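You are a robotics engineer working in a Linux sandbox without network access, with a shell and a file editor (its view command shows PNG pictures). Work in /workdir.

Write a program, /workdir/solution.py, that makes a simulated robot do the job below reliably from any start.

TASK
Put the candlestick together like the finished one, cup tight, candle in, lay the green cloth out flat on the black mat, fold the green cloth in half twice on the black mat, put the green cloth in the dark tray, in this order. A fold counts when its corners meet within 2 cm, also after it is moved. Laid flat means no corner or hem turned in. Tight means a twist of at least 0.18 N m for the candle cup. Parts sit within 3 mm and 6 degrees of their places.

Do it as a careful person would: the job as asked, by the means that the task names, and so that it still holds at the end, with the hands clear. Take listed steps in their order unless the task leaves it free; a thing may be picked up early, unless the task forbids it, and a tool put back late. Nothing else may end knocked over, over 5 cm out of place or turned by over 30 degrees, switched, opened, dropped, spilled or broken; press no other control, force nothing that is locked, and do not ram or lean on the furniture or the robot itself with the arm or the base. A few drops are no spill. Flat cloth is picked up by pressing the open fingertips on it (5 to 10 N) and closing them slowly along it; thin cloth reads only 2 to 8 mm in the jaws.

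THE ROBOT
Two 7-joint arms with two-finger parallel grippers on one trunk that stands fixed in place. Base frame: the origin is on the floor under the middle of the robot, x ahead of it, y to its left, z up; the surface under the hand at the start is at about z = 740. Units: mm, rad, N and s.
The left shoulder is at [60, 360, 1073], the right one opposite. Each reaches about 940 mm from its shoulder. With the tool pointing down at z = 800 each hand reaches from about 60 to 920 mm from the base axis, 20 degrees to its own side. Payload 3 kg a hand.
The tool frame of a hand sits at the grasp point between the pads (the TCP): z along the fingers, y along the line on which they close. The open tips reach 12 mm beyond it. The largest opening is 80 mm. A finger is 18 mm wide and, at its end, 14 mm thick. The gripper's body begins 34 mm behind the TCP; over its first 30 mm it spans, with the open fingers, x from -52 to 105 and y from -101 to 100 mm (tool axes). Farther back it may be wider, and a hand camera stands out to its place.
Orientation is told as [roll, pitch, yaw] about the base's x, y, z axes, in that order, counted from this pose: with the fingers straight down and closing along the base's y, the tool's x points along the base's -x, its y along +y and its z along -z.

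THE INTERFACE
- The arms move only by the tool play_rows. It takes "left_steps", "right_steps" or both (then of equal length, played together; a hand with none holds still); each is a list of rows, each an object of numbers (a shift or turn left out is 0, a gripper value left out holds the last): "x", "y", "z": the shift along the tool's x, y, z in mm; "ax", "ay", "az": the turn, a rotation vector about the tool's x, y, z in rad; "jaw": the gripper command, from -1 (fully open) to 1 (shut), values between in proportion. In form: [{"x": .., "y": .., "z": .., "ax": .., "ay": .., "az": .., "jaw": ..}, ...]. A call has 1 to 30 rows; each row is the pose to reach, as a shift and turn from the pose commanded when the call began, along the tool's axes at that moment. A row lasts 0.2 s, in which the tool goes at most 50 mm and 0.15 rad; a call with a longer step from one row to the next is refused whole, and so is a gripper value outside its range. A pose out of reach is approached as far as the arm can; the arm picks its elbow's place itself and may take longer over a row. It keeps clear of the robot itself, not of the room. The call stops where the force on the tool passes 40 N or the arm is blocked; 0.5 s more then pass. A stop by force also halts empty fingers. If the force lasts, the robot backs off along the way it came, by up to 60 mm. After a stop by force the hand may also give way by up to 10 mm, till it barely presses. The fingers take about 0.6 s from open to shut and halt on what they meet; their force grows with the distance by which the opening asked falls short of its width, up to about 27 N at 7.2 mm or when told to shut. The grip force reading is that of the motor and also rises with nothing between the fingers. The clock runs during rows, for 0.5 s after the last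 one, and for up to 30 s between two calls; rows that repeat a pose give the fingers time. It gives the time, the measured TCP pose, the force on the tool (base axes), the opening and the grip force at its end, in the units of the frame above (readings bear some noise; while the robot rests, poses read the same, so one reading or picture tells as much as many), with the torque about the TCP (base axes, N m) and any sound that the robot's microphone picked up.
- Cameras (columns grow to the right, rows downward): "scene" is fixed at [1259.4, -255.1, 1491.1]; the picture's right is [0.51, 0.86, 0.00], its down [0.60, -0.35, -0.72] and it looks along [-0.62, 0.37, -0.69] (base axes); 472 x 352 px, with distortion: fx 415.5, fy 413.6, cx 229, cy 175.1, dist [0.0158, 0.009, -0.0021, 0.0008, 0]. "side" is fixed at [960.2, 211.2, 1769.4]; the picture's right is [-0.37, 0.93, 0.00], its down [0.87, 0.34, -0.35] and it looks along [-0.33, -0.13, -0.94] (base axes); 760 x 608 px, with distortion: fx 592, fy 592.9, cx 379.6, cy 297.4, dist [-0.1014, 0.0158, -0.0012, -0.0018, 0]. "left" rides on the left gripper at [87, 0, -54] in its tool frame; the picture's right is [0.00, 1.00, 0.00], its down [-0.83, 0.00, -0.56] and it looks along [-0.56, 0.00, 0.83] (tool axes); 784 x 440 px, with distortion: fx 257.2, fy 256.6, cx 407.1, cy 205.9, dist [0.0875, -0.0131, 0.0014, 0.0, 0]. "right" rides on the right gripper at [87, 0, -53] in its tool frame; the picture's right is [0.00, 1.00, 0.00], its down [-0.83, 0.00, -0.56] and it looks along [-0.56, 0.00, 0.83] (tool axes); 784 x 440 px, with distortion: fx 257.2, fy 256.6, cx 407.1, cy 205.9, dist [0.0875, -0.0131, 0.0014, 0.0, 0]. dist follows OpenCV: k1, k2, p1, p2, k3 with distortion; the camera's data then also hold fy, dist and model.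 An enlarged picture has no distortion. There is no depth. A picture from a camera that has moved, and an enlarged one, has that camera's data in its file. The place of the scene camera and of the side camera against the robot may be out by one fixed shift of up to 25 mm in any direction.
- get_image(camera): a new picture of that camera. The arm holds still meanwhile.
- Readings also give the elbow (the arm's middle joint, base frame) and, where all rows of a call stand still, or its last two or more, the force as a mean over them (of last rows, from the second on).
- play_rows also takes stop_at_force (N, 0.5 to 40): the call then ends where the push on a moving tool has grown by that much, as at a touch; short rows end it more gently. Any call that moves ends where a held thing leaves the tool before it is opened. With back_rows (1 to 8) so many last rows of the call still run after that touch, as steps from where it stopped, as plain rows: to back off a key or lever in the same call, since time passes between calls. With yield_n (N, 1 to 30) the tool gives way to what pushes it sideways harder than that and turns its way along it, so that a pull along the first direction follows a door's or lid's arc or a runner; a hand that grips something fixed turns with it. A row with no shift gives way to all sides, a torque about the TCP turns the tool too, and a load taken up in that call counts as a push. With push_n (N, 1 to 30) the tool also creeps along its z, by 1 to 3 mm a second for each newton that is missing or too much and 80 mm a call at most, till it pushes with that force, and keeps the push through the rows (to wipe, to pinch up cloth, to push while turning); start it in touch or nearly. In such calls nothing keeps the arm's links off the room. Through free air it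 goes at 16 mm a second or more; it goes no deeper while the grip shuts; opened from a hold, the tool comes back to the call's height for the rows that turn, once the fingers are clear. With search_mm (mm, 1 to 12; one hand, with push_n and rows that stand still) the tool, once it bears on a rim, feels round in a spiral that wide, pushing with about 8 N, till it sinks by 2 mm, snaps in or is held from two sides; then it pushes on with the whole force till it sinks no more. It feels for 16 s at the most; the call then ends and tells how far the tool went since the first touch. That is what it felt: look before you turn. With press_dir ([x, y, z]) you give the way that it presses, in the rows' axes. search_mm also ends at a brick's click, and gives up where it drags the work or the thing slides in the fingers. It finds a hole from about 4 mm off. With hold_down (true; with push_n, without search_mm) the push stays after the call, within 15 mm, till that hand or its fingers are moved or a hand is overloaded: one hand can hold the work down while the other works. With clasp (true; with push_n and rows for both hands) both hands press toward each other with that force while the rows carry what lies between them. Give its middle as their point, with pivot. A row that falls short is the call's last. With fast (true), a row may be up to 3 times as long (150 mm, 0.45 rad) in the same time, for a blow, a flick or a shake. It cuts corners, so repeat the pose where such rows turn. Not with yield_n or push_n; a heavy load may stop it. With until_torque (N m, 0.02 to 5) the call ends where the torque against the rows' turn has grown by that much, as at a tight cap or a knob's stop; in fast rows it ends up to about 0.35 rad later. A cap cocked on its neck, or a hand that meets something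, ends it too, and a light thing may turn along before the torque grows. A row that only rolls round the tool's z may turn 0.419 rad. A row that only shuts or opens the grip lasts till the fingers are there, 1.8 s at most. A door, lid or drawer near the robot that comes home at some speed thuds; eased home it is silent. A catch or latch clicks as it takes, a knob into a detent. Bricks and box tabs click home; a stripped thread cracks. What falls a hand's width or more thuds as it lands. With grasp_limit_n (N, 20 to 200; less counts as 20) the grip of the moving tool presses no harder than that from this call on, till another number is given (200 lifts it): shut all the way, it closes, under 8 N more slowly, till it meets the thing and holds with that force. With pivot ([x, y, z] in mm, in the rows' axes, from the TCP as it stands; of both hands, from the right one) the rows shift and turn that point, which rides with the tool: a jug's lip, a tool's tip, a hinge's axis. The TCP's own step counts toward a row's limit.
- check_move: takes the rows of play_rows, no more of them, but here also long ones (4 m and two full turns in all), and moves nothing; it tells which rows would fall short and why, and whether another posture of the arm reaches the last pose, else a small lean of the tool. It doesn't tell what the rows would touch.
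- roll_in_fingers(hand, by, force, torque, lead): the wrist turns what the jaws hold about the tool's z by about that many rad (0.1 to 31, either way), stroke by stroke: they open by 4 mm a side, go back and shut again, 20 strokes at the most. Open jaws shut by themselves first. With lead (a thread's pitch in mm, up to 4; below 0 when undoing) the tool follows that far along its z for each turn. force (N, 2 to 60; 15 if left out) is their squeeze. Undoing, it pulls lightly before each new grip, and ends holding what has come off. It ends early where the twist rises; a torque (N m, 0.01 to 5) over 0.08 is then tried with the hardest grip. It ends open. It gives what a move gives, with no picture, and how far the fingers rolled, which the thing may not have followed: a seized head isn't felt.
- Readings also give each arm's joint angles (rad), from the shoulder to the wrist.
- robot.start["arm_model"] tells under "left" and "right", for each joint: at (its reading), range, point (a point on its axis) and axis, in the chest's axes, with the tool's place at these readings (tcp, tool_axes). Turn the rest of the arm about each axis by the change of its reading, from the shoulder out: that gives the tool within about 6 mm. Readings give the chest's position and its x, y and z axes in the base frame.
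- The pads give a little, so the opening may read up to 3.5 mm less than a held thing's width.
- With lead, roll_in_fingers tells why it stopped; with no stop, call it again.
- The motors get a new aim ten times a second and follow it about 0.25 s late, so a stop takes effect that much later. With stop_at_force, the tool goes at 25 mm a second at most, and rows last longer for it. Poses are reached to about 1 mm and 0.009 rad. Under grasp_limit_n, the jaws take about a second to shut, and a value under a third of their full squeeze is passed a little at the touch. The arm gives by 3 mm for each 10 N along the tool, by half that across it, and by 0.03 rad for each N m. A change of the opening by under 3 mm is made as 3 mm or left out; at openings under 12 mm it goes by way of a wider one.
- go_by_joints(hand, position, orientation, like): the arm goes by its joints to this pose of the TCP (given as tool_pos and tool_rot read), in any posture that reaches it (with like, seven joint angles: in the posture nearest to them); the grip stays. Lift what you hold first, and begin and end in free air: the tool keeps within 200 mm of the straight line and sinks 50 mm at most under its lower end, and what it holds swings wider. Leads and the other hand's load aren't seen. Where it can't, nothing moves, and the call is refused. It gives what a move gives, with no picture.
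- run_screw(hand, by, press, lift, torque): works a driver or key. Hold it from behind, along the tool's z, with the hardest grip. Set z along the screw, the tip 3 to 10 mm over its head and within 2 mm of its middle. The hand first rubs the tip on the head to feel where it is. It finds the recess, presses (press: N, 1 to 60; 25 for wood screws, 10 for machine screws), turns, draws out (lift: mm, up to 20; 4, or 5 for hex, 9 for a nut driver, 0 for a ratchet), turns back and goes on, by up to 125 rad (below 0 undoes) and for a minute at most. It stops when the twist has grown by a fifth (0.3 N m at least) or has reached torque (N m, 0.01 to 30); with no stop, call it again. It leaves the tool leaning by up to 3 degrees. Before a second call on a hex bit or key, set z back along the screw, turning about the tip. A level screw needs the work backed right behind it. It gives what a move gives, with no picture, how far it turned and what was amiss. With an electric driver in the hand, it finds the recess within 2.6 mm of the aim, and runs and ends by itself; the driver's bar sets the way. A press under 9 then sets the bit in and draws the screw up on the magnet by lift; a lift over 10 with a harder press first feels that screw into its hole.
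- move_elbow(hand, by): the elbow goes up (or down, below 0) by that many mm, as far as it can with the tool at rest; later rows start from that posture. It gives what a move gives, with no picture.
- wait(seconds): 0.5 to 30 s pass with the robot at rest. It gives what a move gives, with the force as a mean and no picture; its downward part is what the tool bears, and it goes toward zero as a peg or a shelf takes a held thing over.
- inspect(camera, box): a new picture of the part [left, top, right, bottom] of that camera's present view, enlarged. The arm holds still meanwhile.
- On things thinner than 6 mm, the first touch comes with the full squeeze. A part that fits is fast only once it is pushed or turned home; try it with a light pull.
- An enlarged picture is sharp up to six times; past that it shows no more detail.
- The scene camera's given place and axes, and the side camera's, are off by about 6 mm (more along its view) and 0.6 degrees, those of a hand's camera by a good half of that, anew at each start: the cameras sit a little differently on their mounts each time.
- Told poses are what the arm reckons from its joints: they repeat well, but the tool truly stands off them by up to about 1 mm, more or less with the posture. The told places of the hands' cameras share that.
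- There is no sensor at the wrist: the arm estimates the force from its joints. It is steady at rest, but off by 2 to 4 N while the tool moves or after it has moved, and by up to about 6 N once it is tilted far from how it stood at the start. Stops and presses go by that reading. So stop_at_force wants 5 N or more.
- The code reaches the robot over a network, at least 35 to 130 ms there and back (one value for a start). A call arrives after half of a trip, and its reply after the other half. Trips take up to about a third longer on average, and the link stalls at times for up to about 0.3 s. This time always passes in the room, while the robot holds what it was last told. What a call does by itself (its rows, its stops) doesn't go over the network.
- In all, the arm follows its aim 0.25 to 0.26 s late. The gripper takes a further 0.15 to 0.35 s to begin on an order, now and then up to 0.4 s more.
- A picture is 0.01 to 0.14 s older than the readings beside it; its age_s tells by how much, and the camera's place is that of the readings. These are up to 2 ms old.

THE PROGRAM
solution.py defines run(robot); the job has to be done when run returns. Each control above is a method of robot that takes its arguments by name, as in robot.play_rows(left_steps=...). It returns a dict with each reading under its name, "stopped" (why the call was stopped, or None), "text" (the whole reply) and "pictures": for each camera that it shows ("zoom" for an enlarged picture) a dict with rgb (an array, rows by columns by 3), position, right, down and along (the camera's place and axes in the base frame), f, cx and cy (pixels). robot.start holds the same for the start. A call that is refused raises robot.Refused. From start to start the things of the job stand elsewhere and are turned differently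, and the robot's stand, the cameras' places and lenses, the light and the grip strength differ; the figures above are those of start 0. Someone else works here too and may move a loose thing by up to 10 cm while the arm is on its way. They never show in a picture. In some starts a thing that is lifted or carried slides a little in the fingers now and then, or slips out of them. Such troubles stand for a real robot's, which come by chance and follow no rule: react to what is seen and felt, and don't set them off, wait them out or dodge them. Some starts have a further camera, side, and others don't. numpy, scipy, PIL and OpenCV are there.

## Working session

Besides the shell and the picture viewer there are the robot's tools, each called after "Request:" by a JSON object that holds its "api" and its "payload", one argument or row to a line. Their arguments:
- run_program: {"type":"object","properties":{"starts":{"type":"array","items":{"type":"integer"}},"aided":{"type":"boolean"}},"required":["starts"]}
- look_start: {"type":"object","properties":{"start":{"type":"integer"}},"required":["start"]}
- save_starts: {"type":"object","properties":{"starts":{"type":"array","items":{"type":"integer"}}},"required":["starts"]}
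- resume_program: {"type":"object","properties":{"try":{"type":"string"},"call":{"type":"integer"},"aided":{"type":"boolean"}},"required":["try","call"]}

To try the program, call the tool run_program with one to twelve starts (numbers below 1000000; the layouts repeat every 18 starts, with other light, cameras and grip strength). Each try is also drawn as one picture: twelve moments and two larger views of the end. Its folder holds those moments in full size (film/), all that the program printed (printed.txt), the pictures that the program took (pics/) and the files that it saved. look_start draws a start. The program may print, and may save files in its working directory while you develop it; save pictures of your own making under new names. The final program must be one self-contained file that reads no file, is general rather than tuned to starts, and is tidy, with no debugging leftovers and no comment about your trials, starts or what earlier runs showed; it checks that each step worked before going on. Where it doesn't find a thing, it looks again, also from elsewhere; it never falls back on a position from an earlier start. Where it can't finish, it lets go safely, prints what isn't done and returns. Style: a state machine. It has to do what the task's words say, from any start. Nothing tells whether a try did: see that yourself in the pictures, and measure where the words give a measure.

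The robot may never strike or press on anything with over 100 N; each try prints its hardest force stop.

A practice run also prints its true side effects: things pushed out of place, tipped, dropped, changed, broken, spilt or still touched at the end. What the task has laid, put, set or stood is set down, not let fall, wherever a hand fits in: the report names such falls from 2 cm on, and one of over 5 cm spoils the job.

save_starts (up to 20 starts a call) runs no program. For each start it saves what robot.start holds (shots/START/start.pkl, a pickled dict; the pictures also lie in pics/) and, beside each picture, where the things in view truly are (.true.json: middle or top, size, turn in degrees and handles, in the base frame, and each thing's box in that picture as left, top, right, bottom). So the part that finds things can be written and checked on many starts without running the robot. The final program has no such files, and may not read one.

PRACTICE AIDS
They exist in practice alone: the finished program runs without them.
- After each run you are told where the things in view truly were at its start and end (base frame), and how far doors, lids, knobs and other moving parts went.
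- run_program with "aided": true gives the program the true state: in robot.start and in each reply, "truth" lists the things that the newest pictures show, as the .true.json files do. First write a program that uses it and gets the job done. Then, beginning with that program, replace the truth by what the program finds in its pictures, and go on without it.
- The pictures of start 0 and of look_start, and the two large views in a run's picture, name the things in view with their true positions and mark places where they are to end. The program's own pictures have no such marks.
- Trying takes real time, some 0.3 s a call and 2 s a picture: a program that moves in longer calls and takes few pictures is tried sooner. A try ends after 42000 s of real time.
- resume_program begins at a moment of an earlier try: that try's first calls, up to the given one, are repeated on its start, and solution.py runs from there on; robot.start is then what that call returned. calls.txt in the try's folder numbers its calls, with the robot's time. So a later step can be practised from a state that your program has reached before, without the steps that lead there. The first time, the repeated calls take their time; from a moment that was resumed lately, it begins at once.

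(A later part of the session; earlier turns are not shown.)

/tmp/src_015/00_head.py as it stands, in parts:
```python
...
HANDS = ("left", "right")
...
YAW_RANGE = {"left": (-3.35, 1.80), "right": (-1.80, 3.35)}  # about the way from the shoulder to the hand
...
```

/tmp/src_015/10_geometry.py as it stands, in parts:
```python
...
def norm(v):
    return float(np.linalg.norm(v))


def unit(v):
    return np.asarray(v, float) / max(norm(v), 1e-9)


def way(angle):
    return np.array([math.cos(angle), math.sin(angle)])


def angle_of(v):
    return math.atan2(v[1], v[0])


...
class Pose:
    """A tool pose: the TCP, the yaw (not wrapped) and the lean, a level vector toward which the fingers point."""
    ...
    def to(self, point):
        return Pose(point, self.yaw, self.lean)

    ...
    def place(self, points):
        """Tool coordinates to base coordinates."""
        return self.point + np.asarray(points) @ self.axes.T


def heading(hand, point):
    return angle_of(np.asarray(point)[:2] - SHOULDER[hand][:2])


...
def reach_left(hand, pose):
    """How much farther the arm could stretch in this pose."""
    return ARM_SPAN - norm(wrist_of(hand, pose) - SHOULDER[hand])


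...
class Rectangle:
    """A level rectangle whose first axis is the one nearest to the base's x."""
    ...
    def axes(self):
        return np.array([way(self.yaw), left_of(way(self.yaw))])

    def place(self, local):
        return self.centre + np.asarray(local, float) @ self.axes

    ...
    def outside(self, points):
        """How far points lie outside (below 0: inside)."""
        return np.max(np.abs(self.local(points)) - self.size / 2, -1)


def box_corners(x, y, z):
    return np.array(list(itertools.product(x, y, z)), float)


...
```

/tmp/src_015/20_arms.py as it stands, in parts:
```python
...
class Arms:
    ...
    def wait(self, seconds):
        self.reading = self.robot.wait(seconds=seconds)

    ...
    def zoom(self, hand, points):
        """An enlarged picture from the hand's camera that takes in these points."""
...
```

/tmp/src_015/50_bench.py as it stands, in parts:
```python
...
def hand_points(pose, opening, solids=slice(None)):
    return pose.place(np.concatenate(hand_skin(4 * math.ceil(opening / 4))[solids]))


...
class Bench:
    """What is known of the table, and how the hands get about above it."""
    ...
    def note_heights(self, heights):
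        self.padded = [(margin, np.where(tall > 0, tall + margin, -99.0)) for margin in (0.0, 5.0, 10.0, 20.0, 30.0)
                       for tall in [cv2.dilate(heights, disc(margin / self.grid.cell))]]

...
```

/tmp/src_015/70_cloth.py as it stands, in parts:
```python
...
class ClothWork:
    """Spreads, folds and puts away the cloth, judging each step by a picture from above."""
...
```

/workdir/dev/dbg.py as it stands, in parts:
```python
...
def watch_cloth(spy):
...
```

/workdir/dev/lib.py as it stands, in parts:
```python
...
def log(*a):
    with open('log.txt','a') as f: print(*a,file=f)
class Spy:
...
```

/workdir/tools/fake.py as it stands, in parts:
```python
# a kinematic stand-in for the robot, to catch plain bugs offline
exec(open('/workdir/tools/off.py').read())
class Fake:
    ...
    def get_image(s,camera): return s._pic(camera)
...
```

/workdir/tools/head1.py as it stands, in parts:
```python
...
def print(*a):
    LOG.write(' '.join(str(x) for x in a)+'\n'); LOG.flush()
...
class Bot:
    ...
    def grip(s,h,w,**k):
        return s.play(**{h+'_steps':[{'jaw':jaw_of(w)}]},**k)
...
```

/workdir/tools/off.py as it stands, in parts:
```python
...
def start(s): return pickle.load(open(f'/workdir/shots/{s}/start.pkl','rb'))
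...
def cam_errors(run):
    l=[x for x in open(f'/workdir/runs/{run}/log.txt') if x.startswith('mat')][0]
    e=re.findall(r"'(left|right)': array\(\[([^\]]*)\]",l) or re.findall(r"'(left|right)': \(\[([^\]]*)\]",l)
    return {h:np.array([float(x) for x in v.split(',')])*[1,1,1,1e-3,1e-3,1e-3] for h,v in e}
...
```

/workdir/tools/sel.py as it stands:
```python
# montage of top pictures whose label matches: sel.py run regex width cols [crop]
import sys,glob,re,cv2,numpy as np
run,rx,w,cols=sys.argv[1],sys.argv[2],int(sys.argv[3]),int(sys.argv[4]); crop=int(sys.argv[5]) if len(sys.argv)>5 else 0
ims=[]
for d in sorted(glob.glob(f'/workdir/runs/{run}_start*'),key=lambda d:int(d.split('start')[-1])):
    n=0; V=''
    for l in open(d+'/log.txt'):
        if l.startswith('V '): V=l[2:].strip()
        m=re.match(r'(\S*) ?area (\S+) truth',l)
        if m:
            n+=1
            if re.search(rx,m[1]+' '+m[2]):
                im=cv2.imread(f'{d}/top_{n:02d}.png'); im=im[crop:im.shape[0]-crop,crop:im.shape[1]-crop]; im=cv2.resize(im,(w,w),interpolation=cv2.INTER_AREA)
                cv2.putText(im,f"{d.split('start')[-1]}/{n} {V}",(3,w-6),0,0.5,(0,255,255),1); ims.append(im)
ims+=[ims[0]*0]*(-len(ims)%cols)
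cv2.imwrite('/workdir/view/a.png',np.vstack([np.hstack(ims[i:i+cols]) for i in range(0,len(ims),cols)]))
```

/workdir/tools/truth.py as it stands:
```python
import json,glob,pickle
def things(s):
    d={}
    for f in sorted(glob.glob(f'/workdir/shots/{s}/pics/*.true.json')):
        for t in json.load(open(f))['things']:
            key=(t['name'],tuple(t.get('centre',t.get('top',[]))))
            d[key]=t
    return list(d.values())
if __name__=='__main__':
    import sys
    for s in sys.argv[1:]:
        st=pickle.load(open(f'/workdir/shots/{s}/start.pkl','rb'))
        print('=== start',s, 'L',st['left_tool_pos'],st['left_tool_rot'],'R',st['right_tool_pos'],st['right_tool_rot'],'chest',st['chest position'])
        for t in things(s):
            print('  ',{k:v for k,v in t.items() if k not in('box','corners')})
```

View /workdir/view/a.png

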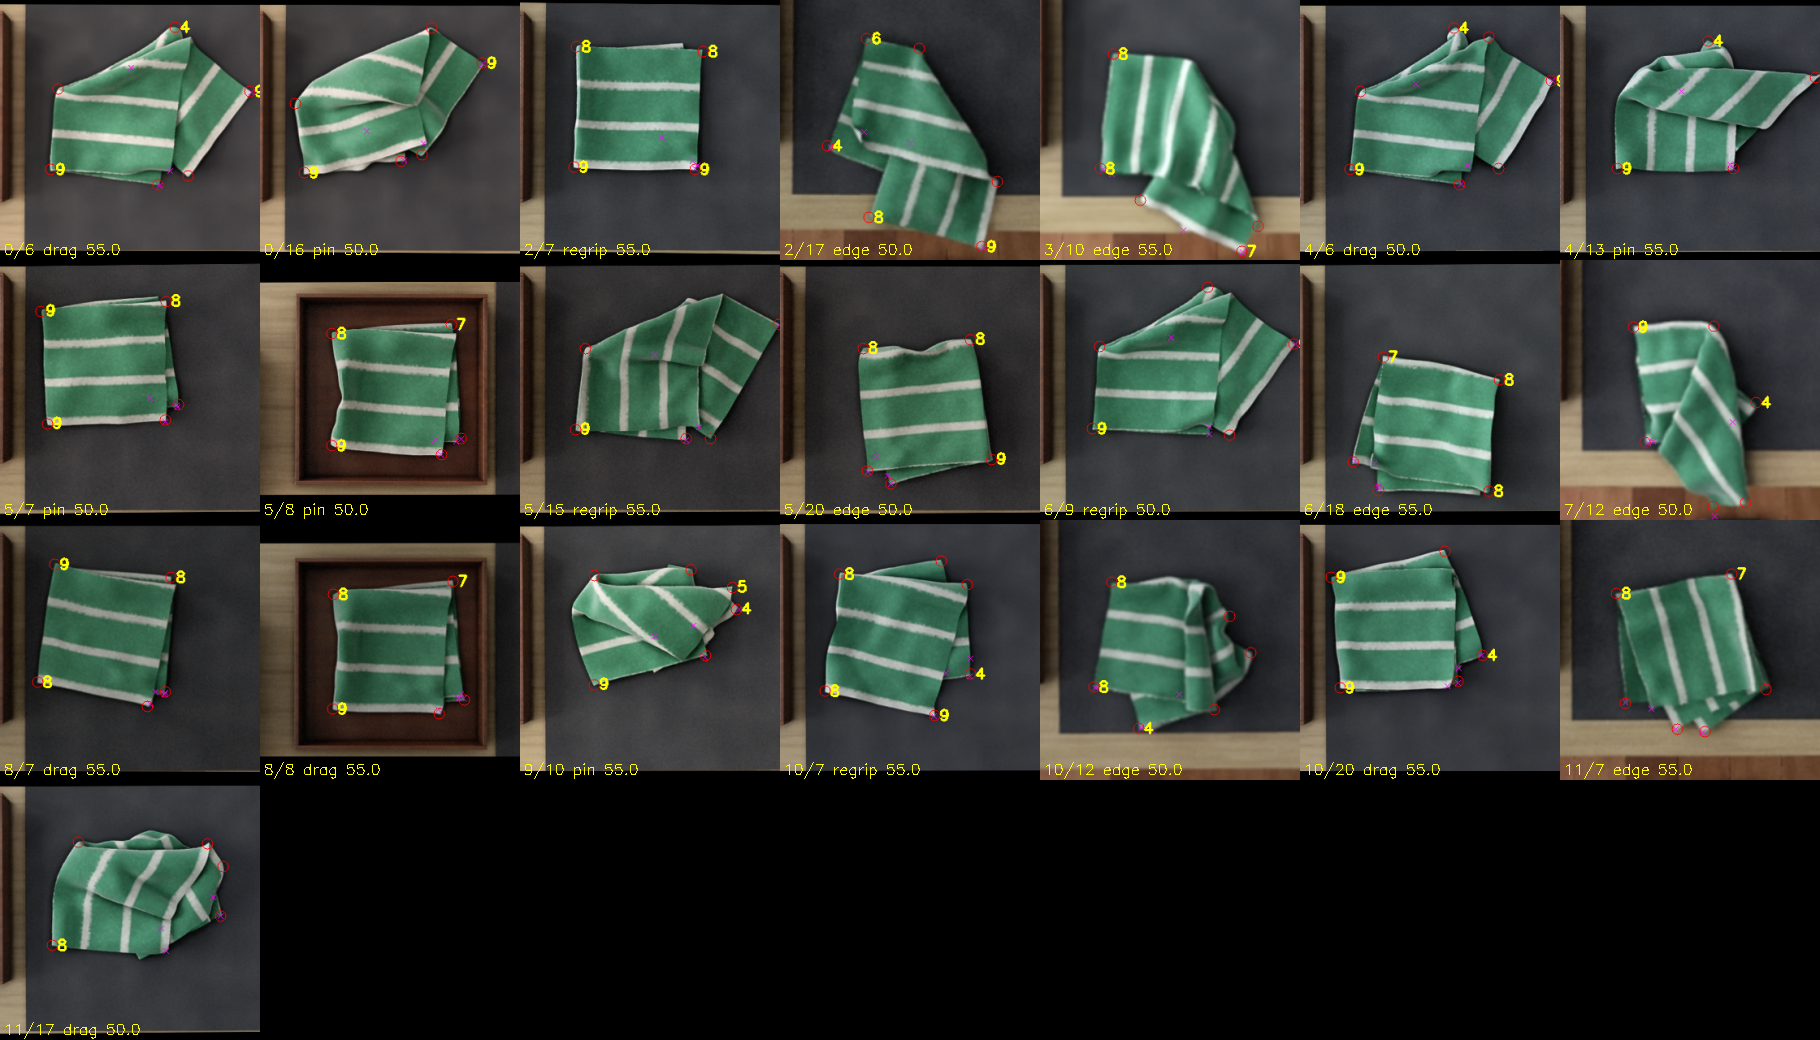

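```bash
cd /workdir; python - <<'EOF'
import glob,re,ast,itertools,numpy as np
np.set_printoptions(suppress=True,precision=0,linewidth=200)
for run in ('012','016'):
  for d in sorted(glob.glob(f'runs/{run}_start*'),key=lambda d:int(d.split('start')[-1])):
    L=open(d+'/log.txt').read().split('\n')
    for i,l in enumerate(L):
        if l.startswith('> fold_second'):
            seg=L[i:i+45]
            push=[x for x in seg if 'push_n' in x][:1]; p=[x for x in seg if x.startswith('pinched')][:1]; a=[x for x in seg if ' area ' in x][:1]
            if not(p and a): continue
            c=np.array(ast.literal_eval(re.search(r'\[\[.*\]\]',a[0])[0])); D=max(np.linalg.norm(u-v) for u,v in itertools.combinations(c,2))
            ws=[re.search(r' w([\d.]+) g',x)[1] for x in seg[seg.index(push[0]):] if '|l' in x][:6]
            m=re.search(r"push_n': ([\d.]+).*\|l n\d+ \[(.*?)\].*F\[(.*?)\]",push[0])
            print(d[5:],'D',round(D),m[1],m[2],'F',m[3],ws,push[0].split('>>')[-1][:70] if '>>' in push[0] else '')
EOF
grep -A22 "> fold_second" runs/016_start8/log.txt | cut -c1-260 | head -24
```

```text
012_start0 D 14 7.0 676.1, 84.4, 757.4 F -0.4, 2.4, 8.6 ['8.1', '8.1', '3.4', '3.4', '3.4', '3.4'] 
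012_start1 D 44 7.0 682.8, 87.6, 756.4 F -1.8, -0.5, 6.2 ['3.1', '3.1', '2.8', '2.8', '2.8', '3.1'] 
012_start2 D 108 7.0 734.8, 80.5, 756.1 F 0.5, 0.5, 5.5 ['9.4', '9.4', '8.8', '8.7', '2.5', '2.9'] 
012_start5 D 45 7.0 703.2, 84.5, 757.3 F -0.4, 0.6, 6.0 ['4.0', '4.0', '3.6', '3.6', '3.6', '3.6'] 
012_start9 D 30 7.0 676.8, 83.5, 756.5 F 1.1, -0.4, 6.6 ['3.4', '3.4', '3.4', '3.4', '3.4', '3.6'] 
012_start11 D 34 7.0 726.2, 84.3, 756.2 F 0.2, 0.8, 6.9 ['3.2', '3.2', '3.2', '3.2', '3.0', '3.0'] 
016_start0 D 161 9.0 688.5, 83.2, 756.3 F 1.3, -0.3, 9.2 ['8.6', '8.6', '2.1', '2.1', '2.1', '2.3'] 
016_start0 D 165 9.0 690.5, 84.9, 756.4 F 2.5, 1.4, 8.9 ['10.9', '10.9', '10.7', '10.7', '10.7', '10.7'] 
016_start2 D 58 9.0 679.5, 84.8, 756.5 F -1.4, 0.3, 8.8 ['6.0', '6.0', '3.9', '3.9', '3.9', '3.9'] 
016_start2 D 225 7.0 675.0, 82.0, 756.5 F -1.3, -0.1, 7.9 ['10.7', '10.7', '9.9', '9.9', '2.5', '3.1'] 
016_start3 D 200 7.0 696.4, 178.6, 756.6 F 0.1, 0.7, 5.4 ['2.0', '2.0', '2.0', '2.0', '2.0', '2.0']  stops so far: 2, the hardest at 40 N
016_start4 D 169 9.0 697.4, 75.7, 756.2 F -0.8, 1.3, 8.7 ['2.0', '2.0', '2.0', '2.0', '2.0', '2.0'] 
016_start4 D 176 9.0 703.5, 94.7, 756.4 F -1.2, 0.0, 9.0 ['8.0', '8.0', '2.0', '2.0', '2.0', '2.0'] 
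016_start5 D 36 9.0 679.1, 84.7, 757.2 F -0.6, 0.3, 9.1 ['7.2', '7.2', '2.5', '2.5', '2.5', '2.5'] 
016_start5 D 183 9.0 681.8, 81.9, 756.4 F 1.8, 0.8, 8.7 ['2.2', '2.2', '2.2', '2.2', '2.2', '2.2'] 
016_start5 D 39 7.0 677.5, 83.8, 756.9 F 2.3, -0.7, 7.0 ['2.5', '2.5', '2.5', '2.5', '2.5', '2.5'] 
016_start6 D 153 9.0 677.5, 86.7, 755.9 F -0.9, -0.4, 8.7 ['2.2', '2.2', '2.2', '2.2', '2.2', '2.2'] 
016_start6 D 46 7.0 678.3, 86.7, 756.1 F -1.5, 1.1, 6.9 ['4.4', '4.4', '4.4', '4.4', '4.1', '4.4'] 
016_start7 D 124 7.0 678.2, 84.2, 756.8 F -1.1, -0.2, 7.2 ['7.0', '7.0', '2.2', '2.2', '2.2', '2.2'] 
016_start8 D 27 9.0 680.0, 84.9, 756.8 F 0.0, -0.9, 9.1 ['4.0', '4.0', '3.6', '3.6', '3.6', '3.6'] 
016_start9 D 109 9.0 678.7, 81.9, 756.1 F 0.5, -0.5, 9.0 ['8.2', '8.2', '7.2', '7.2', '7.2', '7.2'] 
016_start10 D 84 9.0 680.1, 82.7, 756.2 F -0.1, 1.8, 10.0 ['3.5', '3.5', '2.8', '2.8', '2.8', '2.9'] 
016_start10 D 103 7.0 678.5, 82.6, 756.6 F 0.3, 0.5, 6.7 ['6.6', '6.6', '2.5', '2.5', '2.4', '2.6'] 
016_start10 D 61 9.0 696.8, 75.5, 756.8 F 0.9, 0.0, 9.0 ['3.7', '3.7', '3.7', '3.7', '3.7', '3.7'] 
016_start11 D 102 7.0 680.3, 83.2, 756.3 F 1.6, 0.4, 7.3 ['2.5', '2.5', '2.5', '2.3', '2.3', '2.3'] 
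016_start11 D 88 9.0 693.0, 89.1, 757.3 F 0.8, 0.7, 9.0 ['7.6', '7.6', '2.3', '2.1', '2.1', '2.3'] 
> fold_second
  #124 check_move {} t=254.7 rt=1369 >> every row is in reach
> pinch
  #125 play_rows {} t=256.6 rt=1372 |l n4 [678.2, 85.7, 1060.3] [-0.004, -0.002, -3.137] F[2.3, -0.6, 0.2] T[0.16, 0.17, -0.01] w55.0 g0.0
  #126 play_rows {} t=259.6 rt=1378 |l n8 [677.9, 86.8, 767.1] [-0.002, 0.002, -3.136] F[2.7, 0.3, -2.1] T[0.2, 0.16, -0.09] w55.0 g0.0
  #127 play_rows {} t=261.1 rt=1387 |l n1 [678.3, 85.4, 758.5] [-0.002, 0.002, -3.136] F[0.0, 0.8, 0.8] T[-0.04, -0.06, -0.16] w55.0 g0.1
  #128 play_rows {'push_n': 9.0, 'grasp_limit_n': 200.0} t=265.8 rt=1429 |l n7 [680.0, 84.9, 756.8] [0.004, 0.004, -3.138] F[0.0, -0.9, 9.1] T[0.18, -0.05, -0.11] w4.0 g34.1
  #129 play_rows {} t=266.6 rt=1435 |l n1 [680.0, 84.9, 756.8] [0.004, 0.004, -3.138] F[0.2, -1.0, 8.8] T[0.18, -0.05, -0.11] w4.0 g34.3
  #130 play_rows {} t=267.6 rt=1444 |l n2 [678.3, 85.4, 775.8] [-0.002, 0.0, -3.138] F[1.4, 0.6, -1.1] T[-0.09, -0.26, -0.08] w3.6 g32.6
pinched {'left': (3.6, array([678.1,  85.8]), array([-0.,  1.]), -3.1)}
  #131 play_rows {} t=269.4 rt=1460 |l n6 [677.7, 86.4, 916.7] [0.0, 0.002, -3.129] F[0.8, -2.0, -0.8] T[0.18, -0.07, -0.2] w3.6 g32.5
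  #132 play_rows {} t=271.4 rt=1477 |l n7 [758.9, -64.6, 915.7] [0.054, 0.087, -3.141] F[-0.4, -1.7, -1.5] T[0.37, -0.25, -0.15] w3.6 g33.0
  #133 play_rows {} t=275.6 rt=1517 |l n18 [758.6, 215.0, 766.7] [0.003, 0.006, -3.142] F[1.2, -0.3, 1.2] T[0.09, -0.03, 0.0] w3.6 g33.2
  #134 play_rows {} t=276.4 rt=1527 |l n1 [759.8, 216.5, 765.2] [0.003, 0.006, -3.14] F[0.1, 1.1, 5.4] T[0.07, -0.07, -0.02] w3.8 g33.1
  #135 play_rows {} t=278.5 rt=1544 |l n1 [760.2, 216.4, 765.8] [0.003, 0.004, -3.14] F[0.8, 0.1, -0.8] T[0.1, -0.09, -0.1] w31.6 g0.2
  #136 play_rows {} t=280.4 rt=1557 |l n7 [757.6, 256.4, 809.7] [-0.003, -0.005, -3.14] F[0.0, 0.7, -2.5] T[0.1, -0.1, -0.08] w31.6 g0.0
  #137 play_rows {} t=282.4 rt=1561 |l n7 [758.9, 257.0, 1058.8] [-0.003, -0.004, -3.14] F[0.1, -0.7, -0.9] T[0.07, -0.22, -0.07] w31.6 g0.0
> look left 300.0
  #138 play_rows {} t=283.8 rt=1564 |l n4 [655.0, 140.4, 1054.9] [-0.002, 0.4, -3.14] F[0.1, -1.1, -0.3] T[0.19, -0.17, 0.14] w79.6 g0.0
  #139 inspect {'camera': 'left', 'box': [212, 25, 601, 243]} t=283.8 rt=1567
fold_second area 0.28 truth [[663.0, 116.0, 759.0], [677.0, 97.0, 746.0], [675.0, 98.0, 744.0], [678.0, 109.0, 743.0]] 0.28
RECT 7 139 [747.4 168.1] [162.6 160.7] -0.11 0.917 top 765.0
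> stow
```

```bash
cd /workdir; python tools/sel.py 016 '(away|toward) (0.9[5-9]|1\.)' 200 9 30; python - <<'EOF'
import glob,re,ast,numpy as np
np.set_printoptions(suppress=True,precision=0,linewidth=200)
for lab in ('toward','away'):
  out=[]
  for d in sorted(glob.glob('/workdir/runs/016_start*'),key=lambda d:int(d.split('start')[-1])):
    for l in open(d+'/log.txt'):
        m=re.match(lab+r' area (\S+) truth (\[.*\]) (\S+)',l)
        if m and float(m[3])>0.93:
            c=np.array(ast.literal_eval(m[2])); c=c[np.argsort(c[:,0])]; out.append(' '.join(str(int(z)) for z in c[:,2]-742))
  print(lab,' | '.join(out))
EOF
```

```text
toward 9 1 1 1 | 12 1 12 17 | 7 1 21 6 | 16 25 13 1 | 1 1 1 1 | 1 1 12 1 | 1 1 13 14 | 12 1 1 1 | 2 1 16 5 | 1 1 1 1 | 5 1 4 6 | 1 7 8 7 | 1 1 1 1 | 1 9 21 12 | 21 1 10 2 | 1 1 5 18 | 1 13 1 8 | 9 1 1 1 | 1 1 1 11 | 7 15 15 10 | 8 1 7 1 | 7 14 4 7 | 1 12 -1 14 | 1 7 1 4 | 1 1 16 9
away 1 8 21 7 | 0 1 3 11 | 6 15 1 13 | -1 5 1 1 | 22 8 19 5 | -1 5 7 15 | 0 1 17 9 | 20 4 13 18 | 5 5 13 21 | 8 1 17 1 | 1 7 1 7 | 1 4 1 1 | 15 27 15 10 | 13 1 16 10 | -1 9 1 6 | 11 1 19 1 | 1 12 13 19 | 2 1 14 2
```

View /workdir/view/a.png

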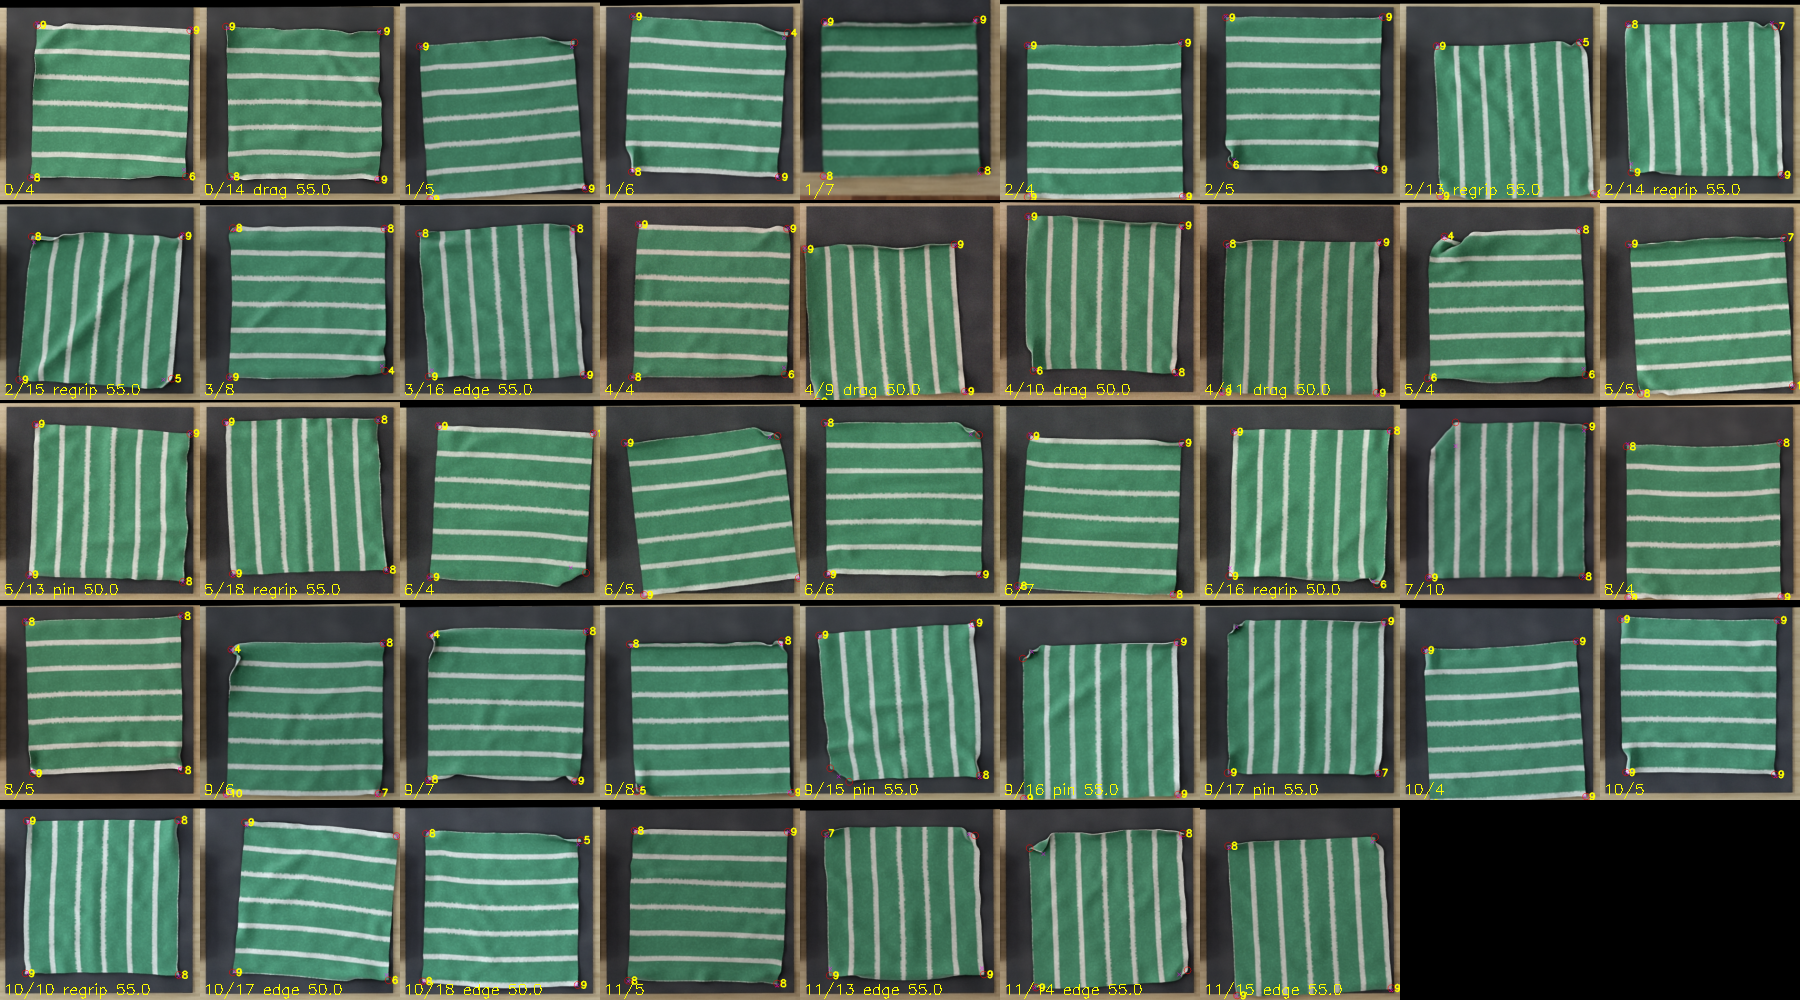

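```bash
cd /workdir
for k in 0 8 5 6 10; do grep -m1 -B3 "^fold_first area" runs/016_start$k/log.txt | grep -o "#[0-9]* inspect.*rt=[0-9]*" | sed 's/{.*}//'; done; sed -n 120,125p runs/016_start8/calls.txt | cut -c1-150; grep -m1 "^mat" runs/016_start8/log.txt; grep -A12 "> fold_first" runs/016_start8/log.txt | grep push_n | cut -c1-330
cat > tools/states.py <<'EOF'
# writes dev/states.py: clock -> (mat, camera errors) for resumed runs
import sys,re,glob
exec(open('/workdir/tools/off.py').read())
out={}
for spec in sys.argv[1:]:
    run,call=spec.split(':'); L=open(f'/workdir/runs/{run}/log.txt').read().split('\n')
    t=float(re.search(r' t=([\d.]+)',[l for l in L if l.startswith(f'  #{call} ')][0])[1])
    m=[l for l in L if l.startswith('mat')][0]; c=[float(x) for x in re.search(r'centre=array\(\[(.*?)\]',m)[1].split(',')]
    out[t]=(spec,c,{h:[round(float(x),5) for x in e] for h,e in cam_errors(run).items()})
open('/workdir/dev/states.py','w').write('STATES='+repr(out)+'\n'); print({t:v[0] for t,v in out.items()})
EOF
cat > dev/res.py <<'EOF'
def restore(robot):
    t=min(STATES,key=lambda t:abs(t-robot.start['clock'])); spec,c,E=STATES[t]; c=np.array(c); log('STATE',spec,robot.start['clock'])
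    spy=Spy(robot); r=spy.wait(seconds=0.5); pics={h:spy.get_image(camera=h)['pictures'][h] for h in HANDS}; spy.start=dict(r,pictures=pics)
    b=Bench(spy); watch_cloth(spy); w=ClothWork(b); b.mat=Rectangle(c,np.array([360.,360]),0.); b.arms.camera_error={h:np.array(e) for h,e in E.items()}
    b.tray=Rectangle(c+[-5,310],np.array([225.,225]),0); o=b.tray.outside(b.grid.xy); b.note_heights(np.where((o<0)&(o>-8),25.0,0.0)); b.top=b.grid.xy[...,0]>545
    return spec,spy,b,w
def corners(spy): return np.array(spy.truth['green cloth']['own_corners'])
def report(spy,label):
    c=corners(spy); D=lambda n:max(norm((a-b)[:n]) for a,b in itertools.combinations(c,2))
    print(label,f'D2 {D(2):.0f} D3 {D(3):.0f}',str((c-[0,0,742]).astype(int).tolist()).replace(' ',''))
_n=[0]
def snap(b,hand,point,size,name=''):
    v=b.arms.zoom(hand,np.array(point,float)+size/2*box_corners((-1,1),(-1,1),(-1,1))); _n[0]+=1
    im=np.ascontiguousarray(v.rgb[:,:,::-1]); 
    if v.axes[2,1]>0: im=np.ascontiguousarray(im[::-1,::-1])
    cv2.putText(im,name,(4,22),0,0.8,(0,255,255),2); cv2.imwrite(f'snap_{_n[0]:02d}.png',im)
def side_pose(cam,target,hand='right'):
    """tool pose with the camera at cam, looking about level at target (camera on the side away from the target, fingers leaning toward it)"""
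    d=np.array(target,float)-cam; a=angle_of(d); pitch=math.atan2(-d[2],norm(d[:2])); lean=max(0.,math.pi/2-pitch-0.594-0.25)
    lo=heading(hand,cam)+YAW_RANGE[hand][0]; p=Pose(np.zeros(3),lo+(a-lo)%(2*math.pi),lean*way(a)); return p.to(np.array(cam,float)-p.place([87.,0,-54]))
EOF
cat > /tmp/sp.py <<'EOF'
exec(open('/workdir/tools/off.py').read()); exec(open('/workdir/dev/res.py').read())
for cam,t in (((660,-230,860),(680,85,820)),((430,-60,880),(680,85,820))):
    p=side_pose(np.array(cam,float),t); print(p.point,p.yaw,p.lean,hand_points(p,80)[:,2].min(),p.axes@[-.56,0,.83],unit(np.array(t)-cam),reach_left('right',p))
EOF
python /tmp/sp.py
```

```text
#100 inspect  t=212.7 rt=1186
#123 inspect  t=254.7 rt=1367
#119 inspect  t=251.2 rt=1339
#160 inspect  t=336.0 rt=1815
#121 inspect  t=253.0 rt=1360
120 248.9 s play_rows
121 251.3 s play_rows
122 254.7 s play_rows
123 254.8 s inspect
124 255.2 s check_move
125 256.6 s play_rows
mat Rectangle(centre=array([759.8,  90.3]), size=array([359.6, 359.5]), yaw=np.float64(0.000799339181953592)) {'left': array([-0.8, -4.1,  1.4, -0. ,  4.7,  3.3]), 'right': array([-1. , -1.7,  3. , -0.6,  1. , -6.2])}
  #111 play_rows {'push_n': 7.0, 'grasp_limit_n': 200.0} t=230.9 rt=1229 |l n7 [764.9, 210.8, 756.2] [0.007, 0.002, -1.538] F[-0.1, -2.0, 6.7] T[0.31, 0.02, -0.01] w2.2 g43.1 |r n7 [773.2, -49.4, 756.0] [-0.005, -0.007, 1.6] F[-2.1, -0.5, 7.4] T[0.03, -0.06, -0.1] w2.2 g42.5
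[ 666.48 -127.91  864.63] 1.507389374828065 [0.04 0.6 ] 841.576275244647 [ 0.06  0.93 -0.37] [ 0.06  0.99 -0.13] 193.8618736651008
[518.53  -8.65 876.58] 0.5255837935516103 [0.45 0.26] 861.192610908714 [ 0.78  0.45 -0.44] [ 0.85  0.49 -0.2 ] 315.58919787536524
```

```bash
cd /workdir; ls; wc -l src/* dev/* tools/*
```

```text
dev
pics
runs
shots
solution.py
src
start0
tools
view
    39 src/00_head.py
   290 src/10_geometry.py
   189 src/20_arms.py
   260 src/30_table.py
   201 src/40_parts.py
   205 src/50_bench.py
   481 src/60_candlestick.py
   455 src/70_cloth.py
   105 dev/bench1.py
   138 dev/cloth1.py
    26 dev/cloth2.py
    39 dev/cloth3.py
    50 dev/dbg.py
    30 dev/lib.py
    35 dev/pinch1.py
    20 dev/res.py
    38 dev/stick1.py
    35 dev/stick2.py
    15 tools/build.py
    25 tools/cam.py
     4 tools/dry_cloth2.py
    17 tools/dry_cloth4.py
    28 tools/dry_cloth5.py
    14 tools/dry_grasps.py
    11 tools/dry_stick.py
    36 tools/fake.py
    68 tools/fake2.py
    62 tools/fake3.py
    14 tools/grasps.py
    36 tools/head0.py
    76 tools/head1.py
    22 tools/hems.py
    10 tools/lg.py
    17 tools/mont.py
    44 tools/off.py
     8 tools/pick.py
    20 tools/reach.py
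    16 tools/sel.py
    19 tools/seq.py
    10 tools/states.py
     8 tools/tops.py
    15 tools/truth.py
  3231 total
```

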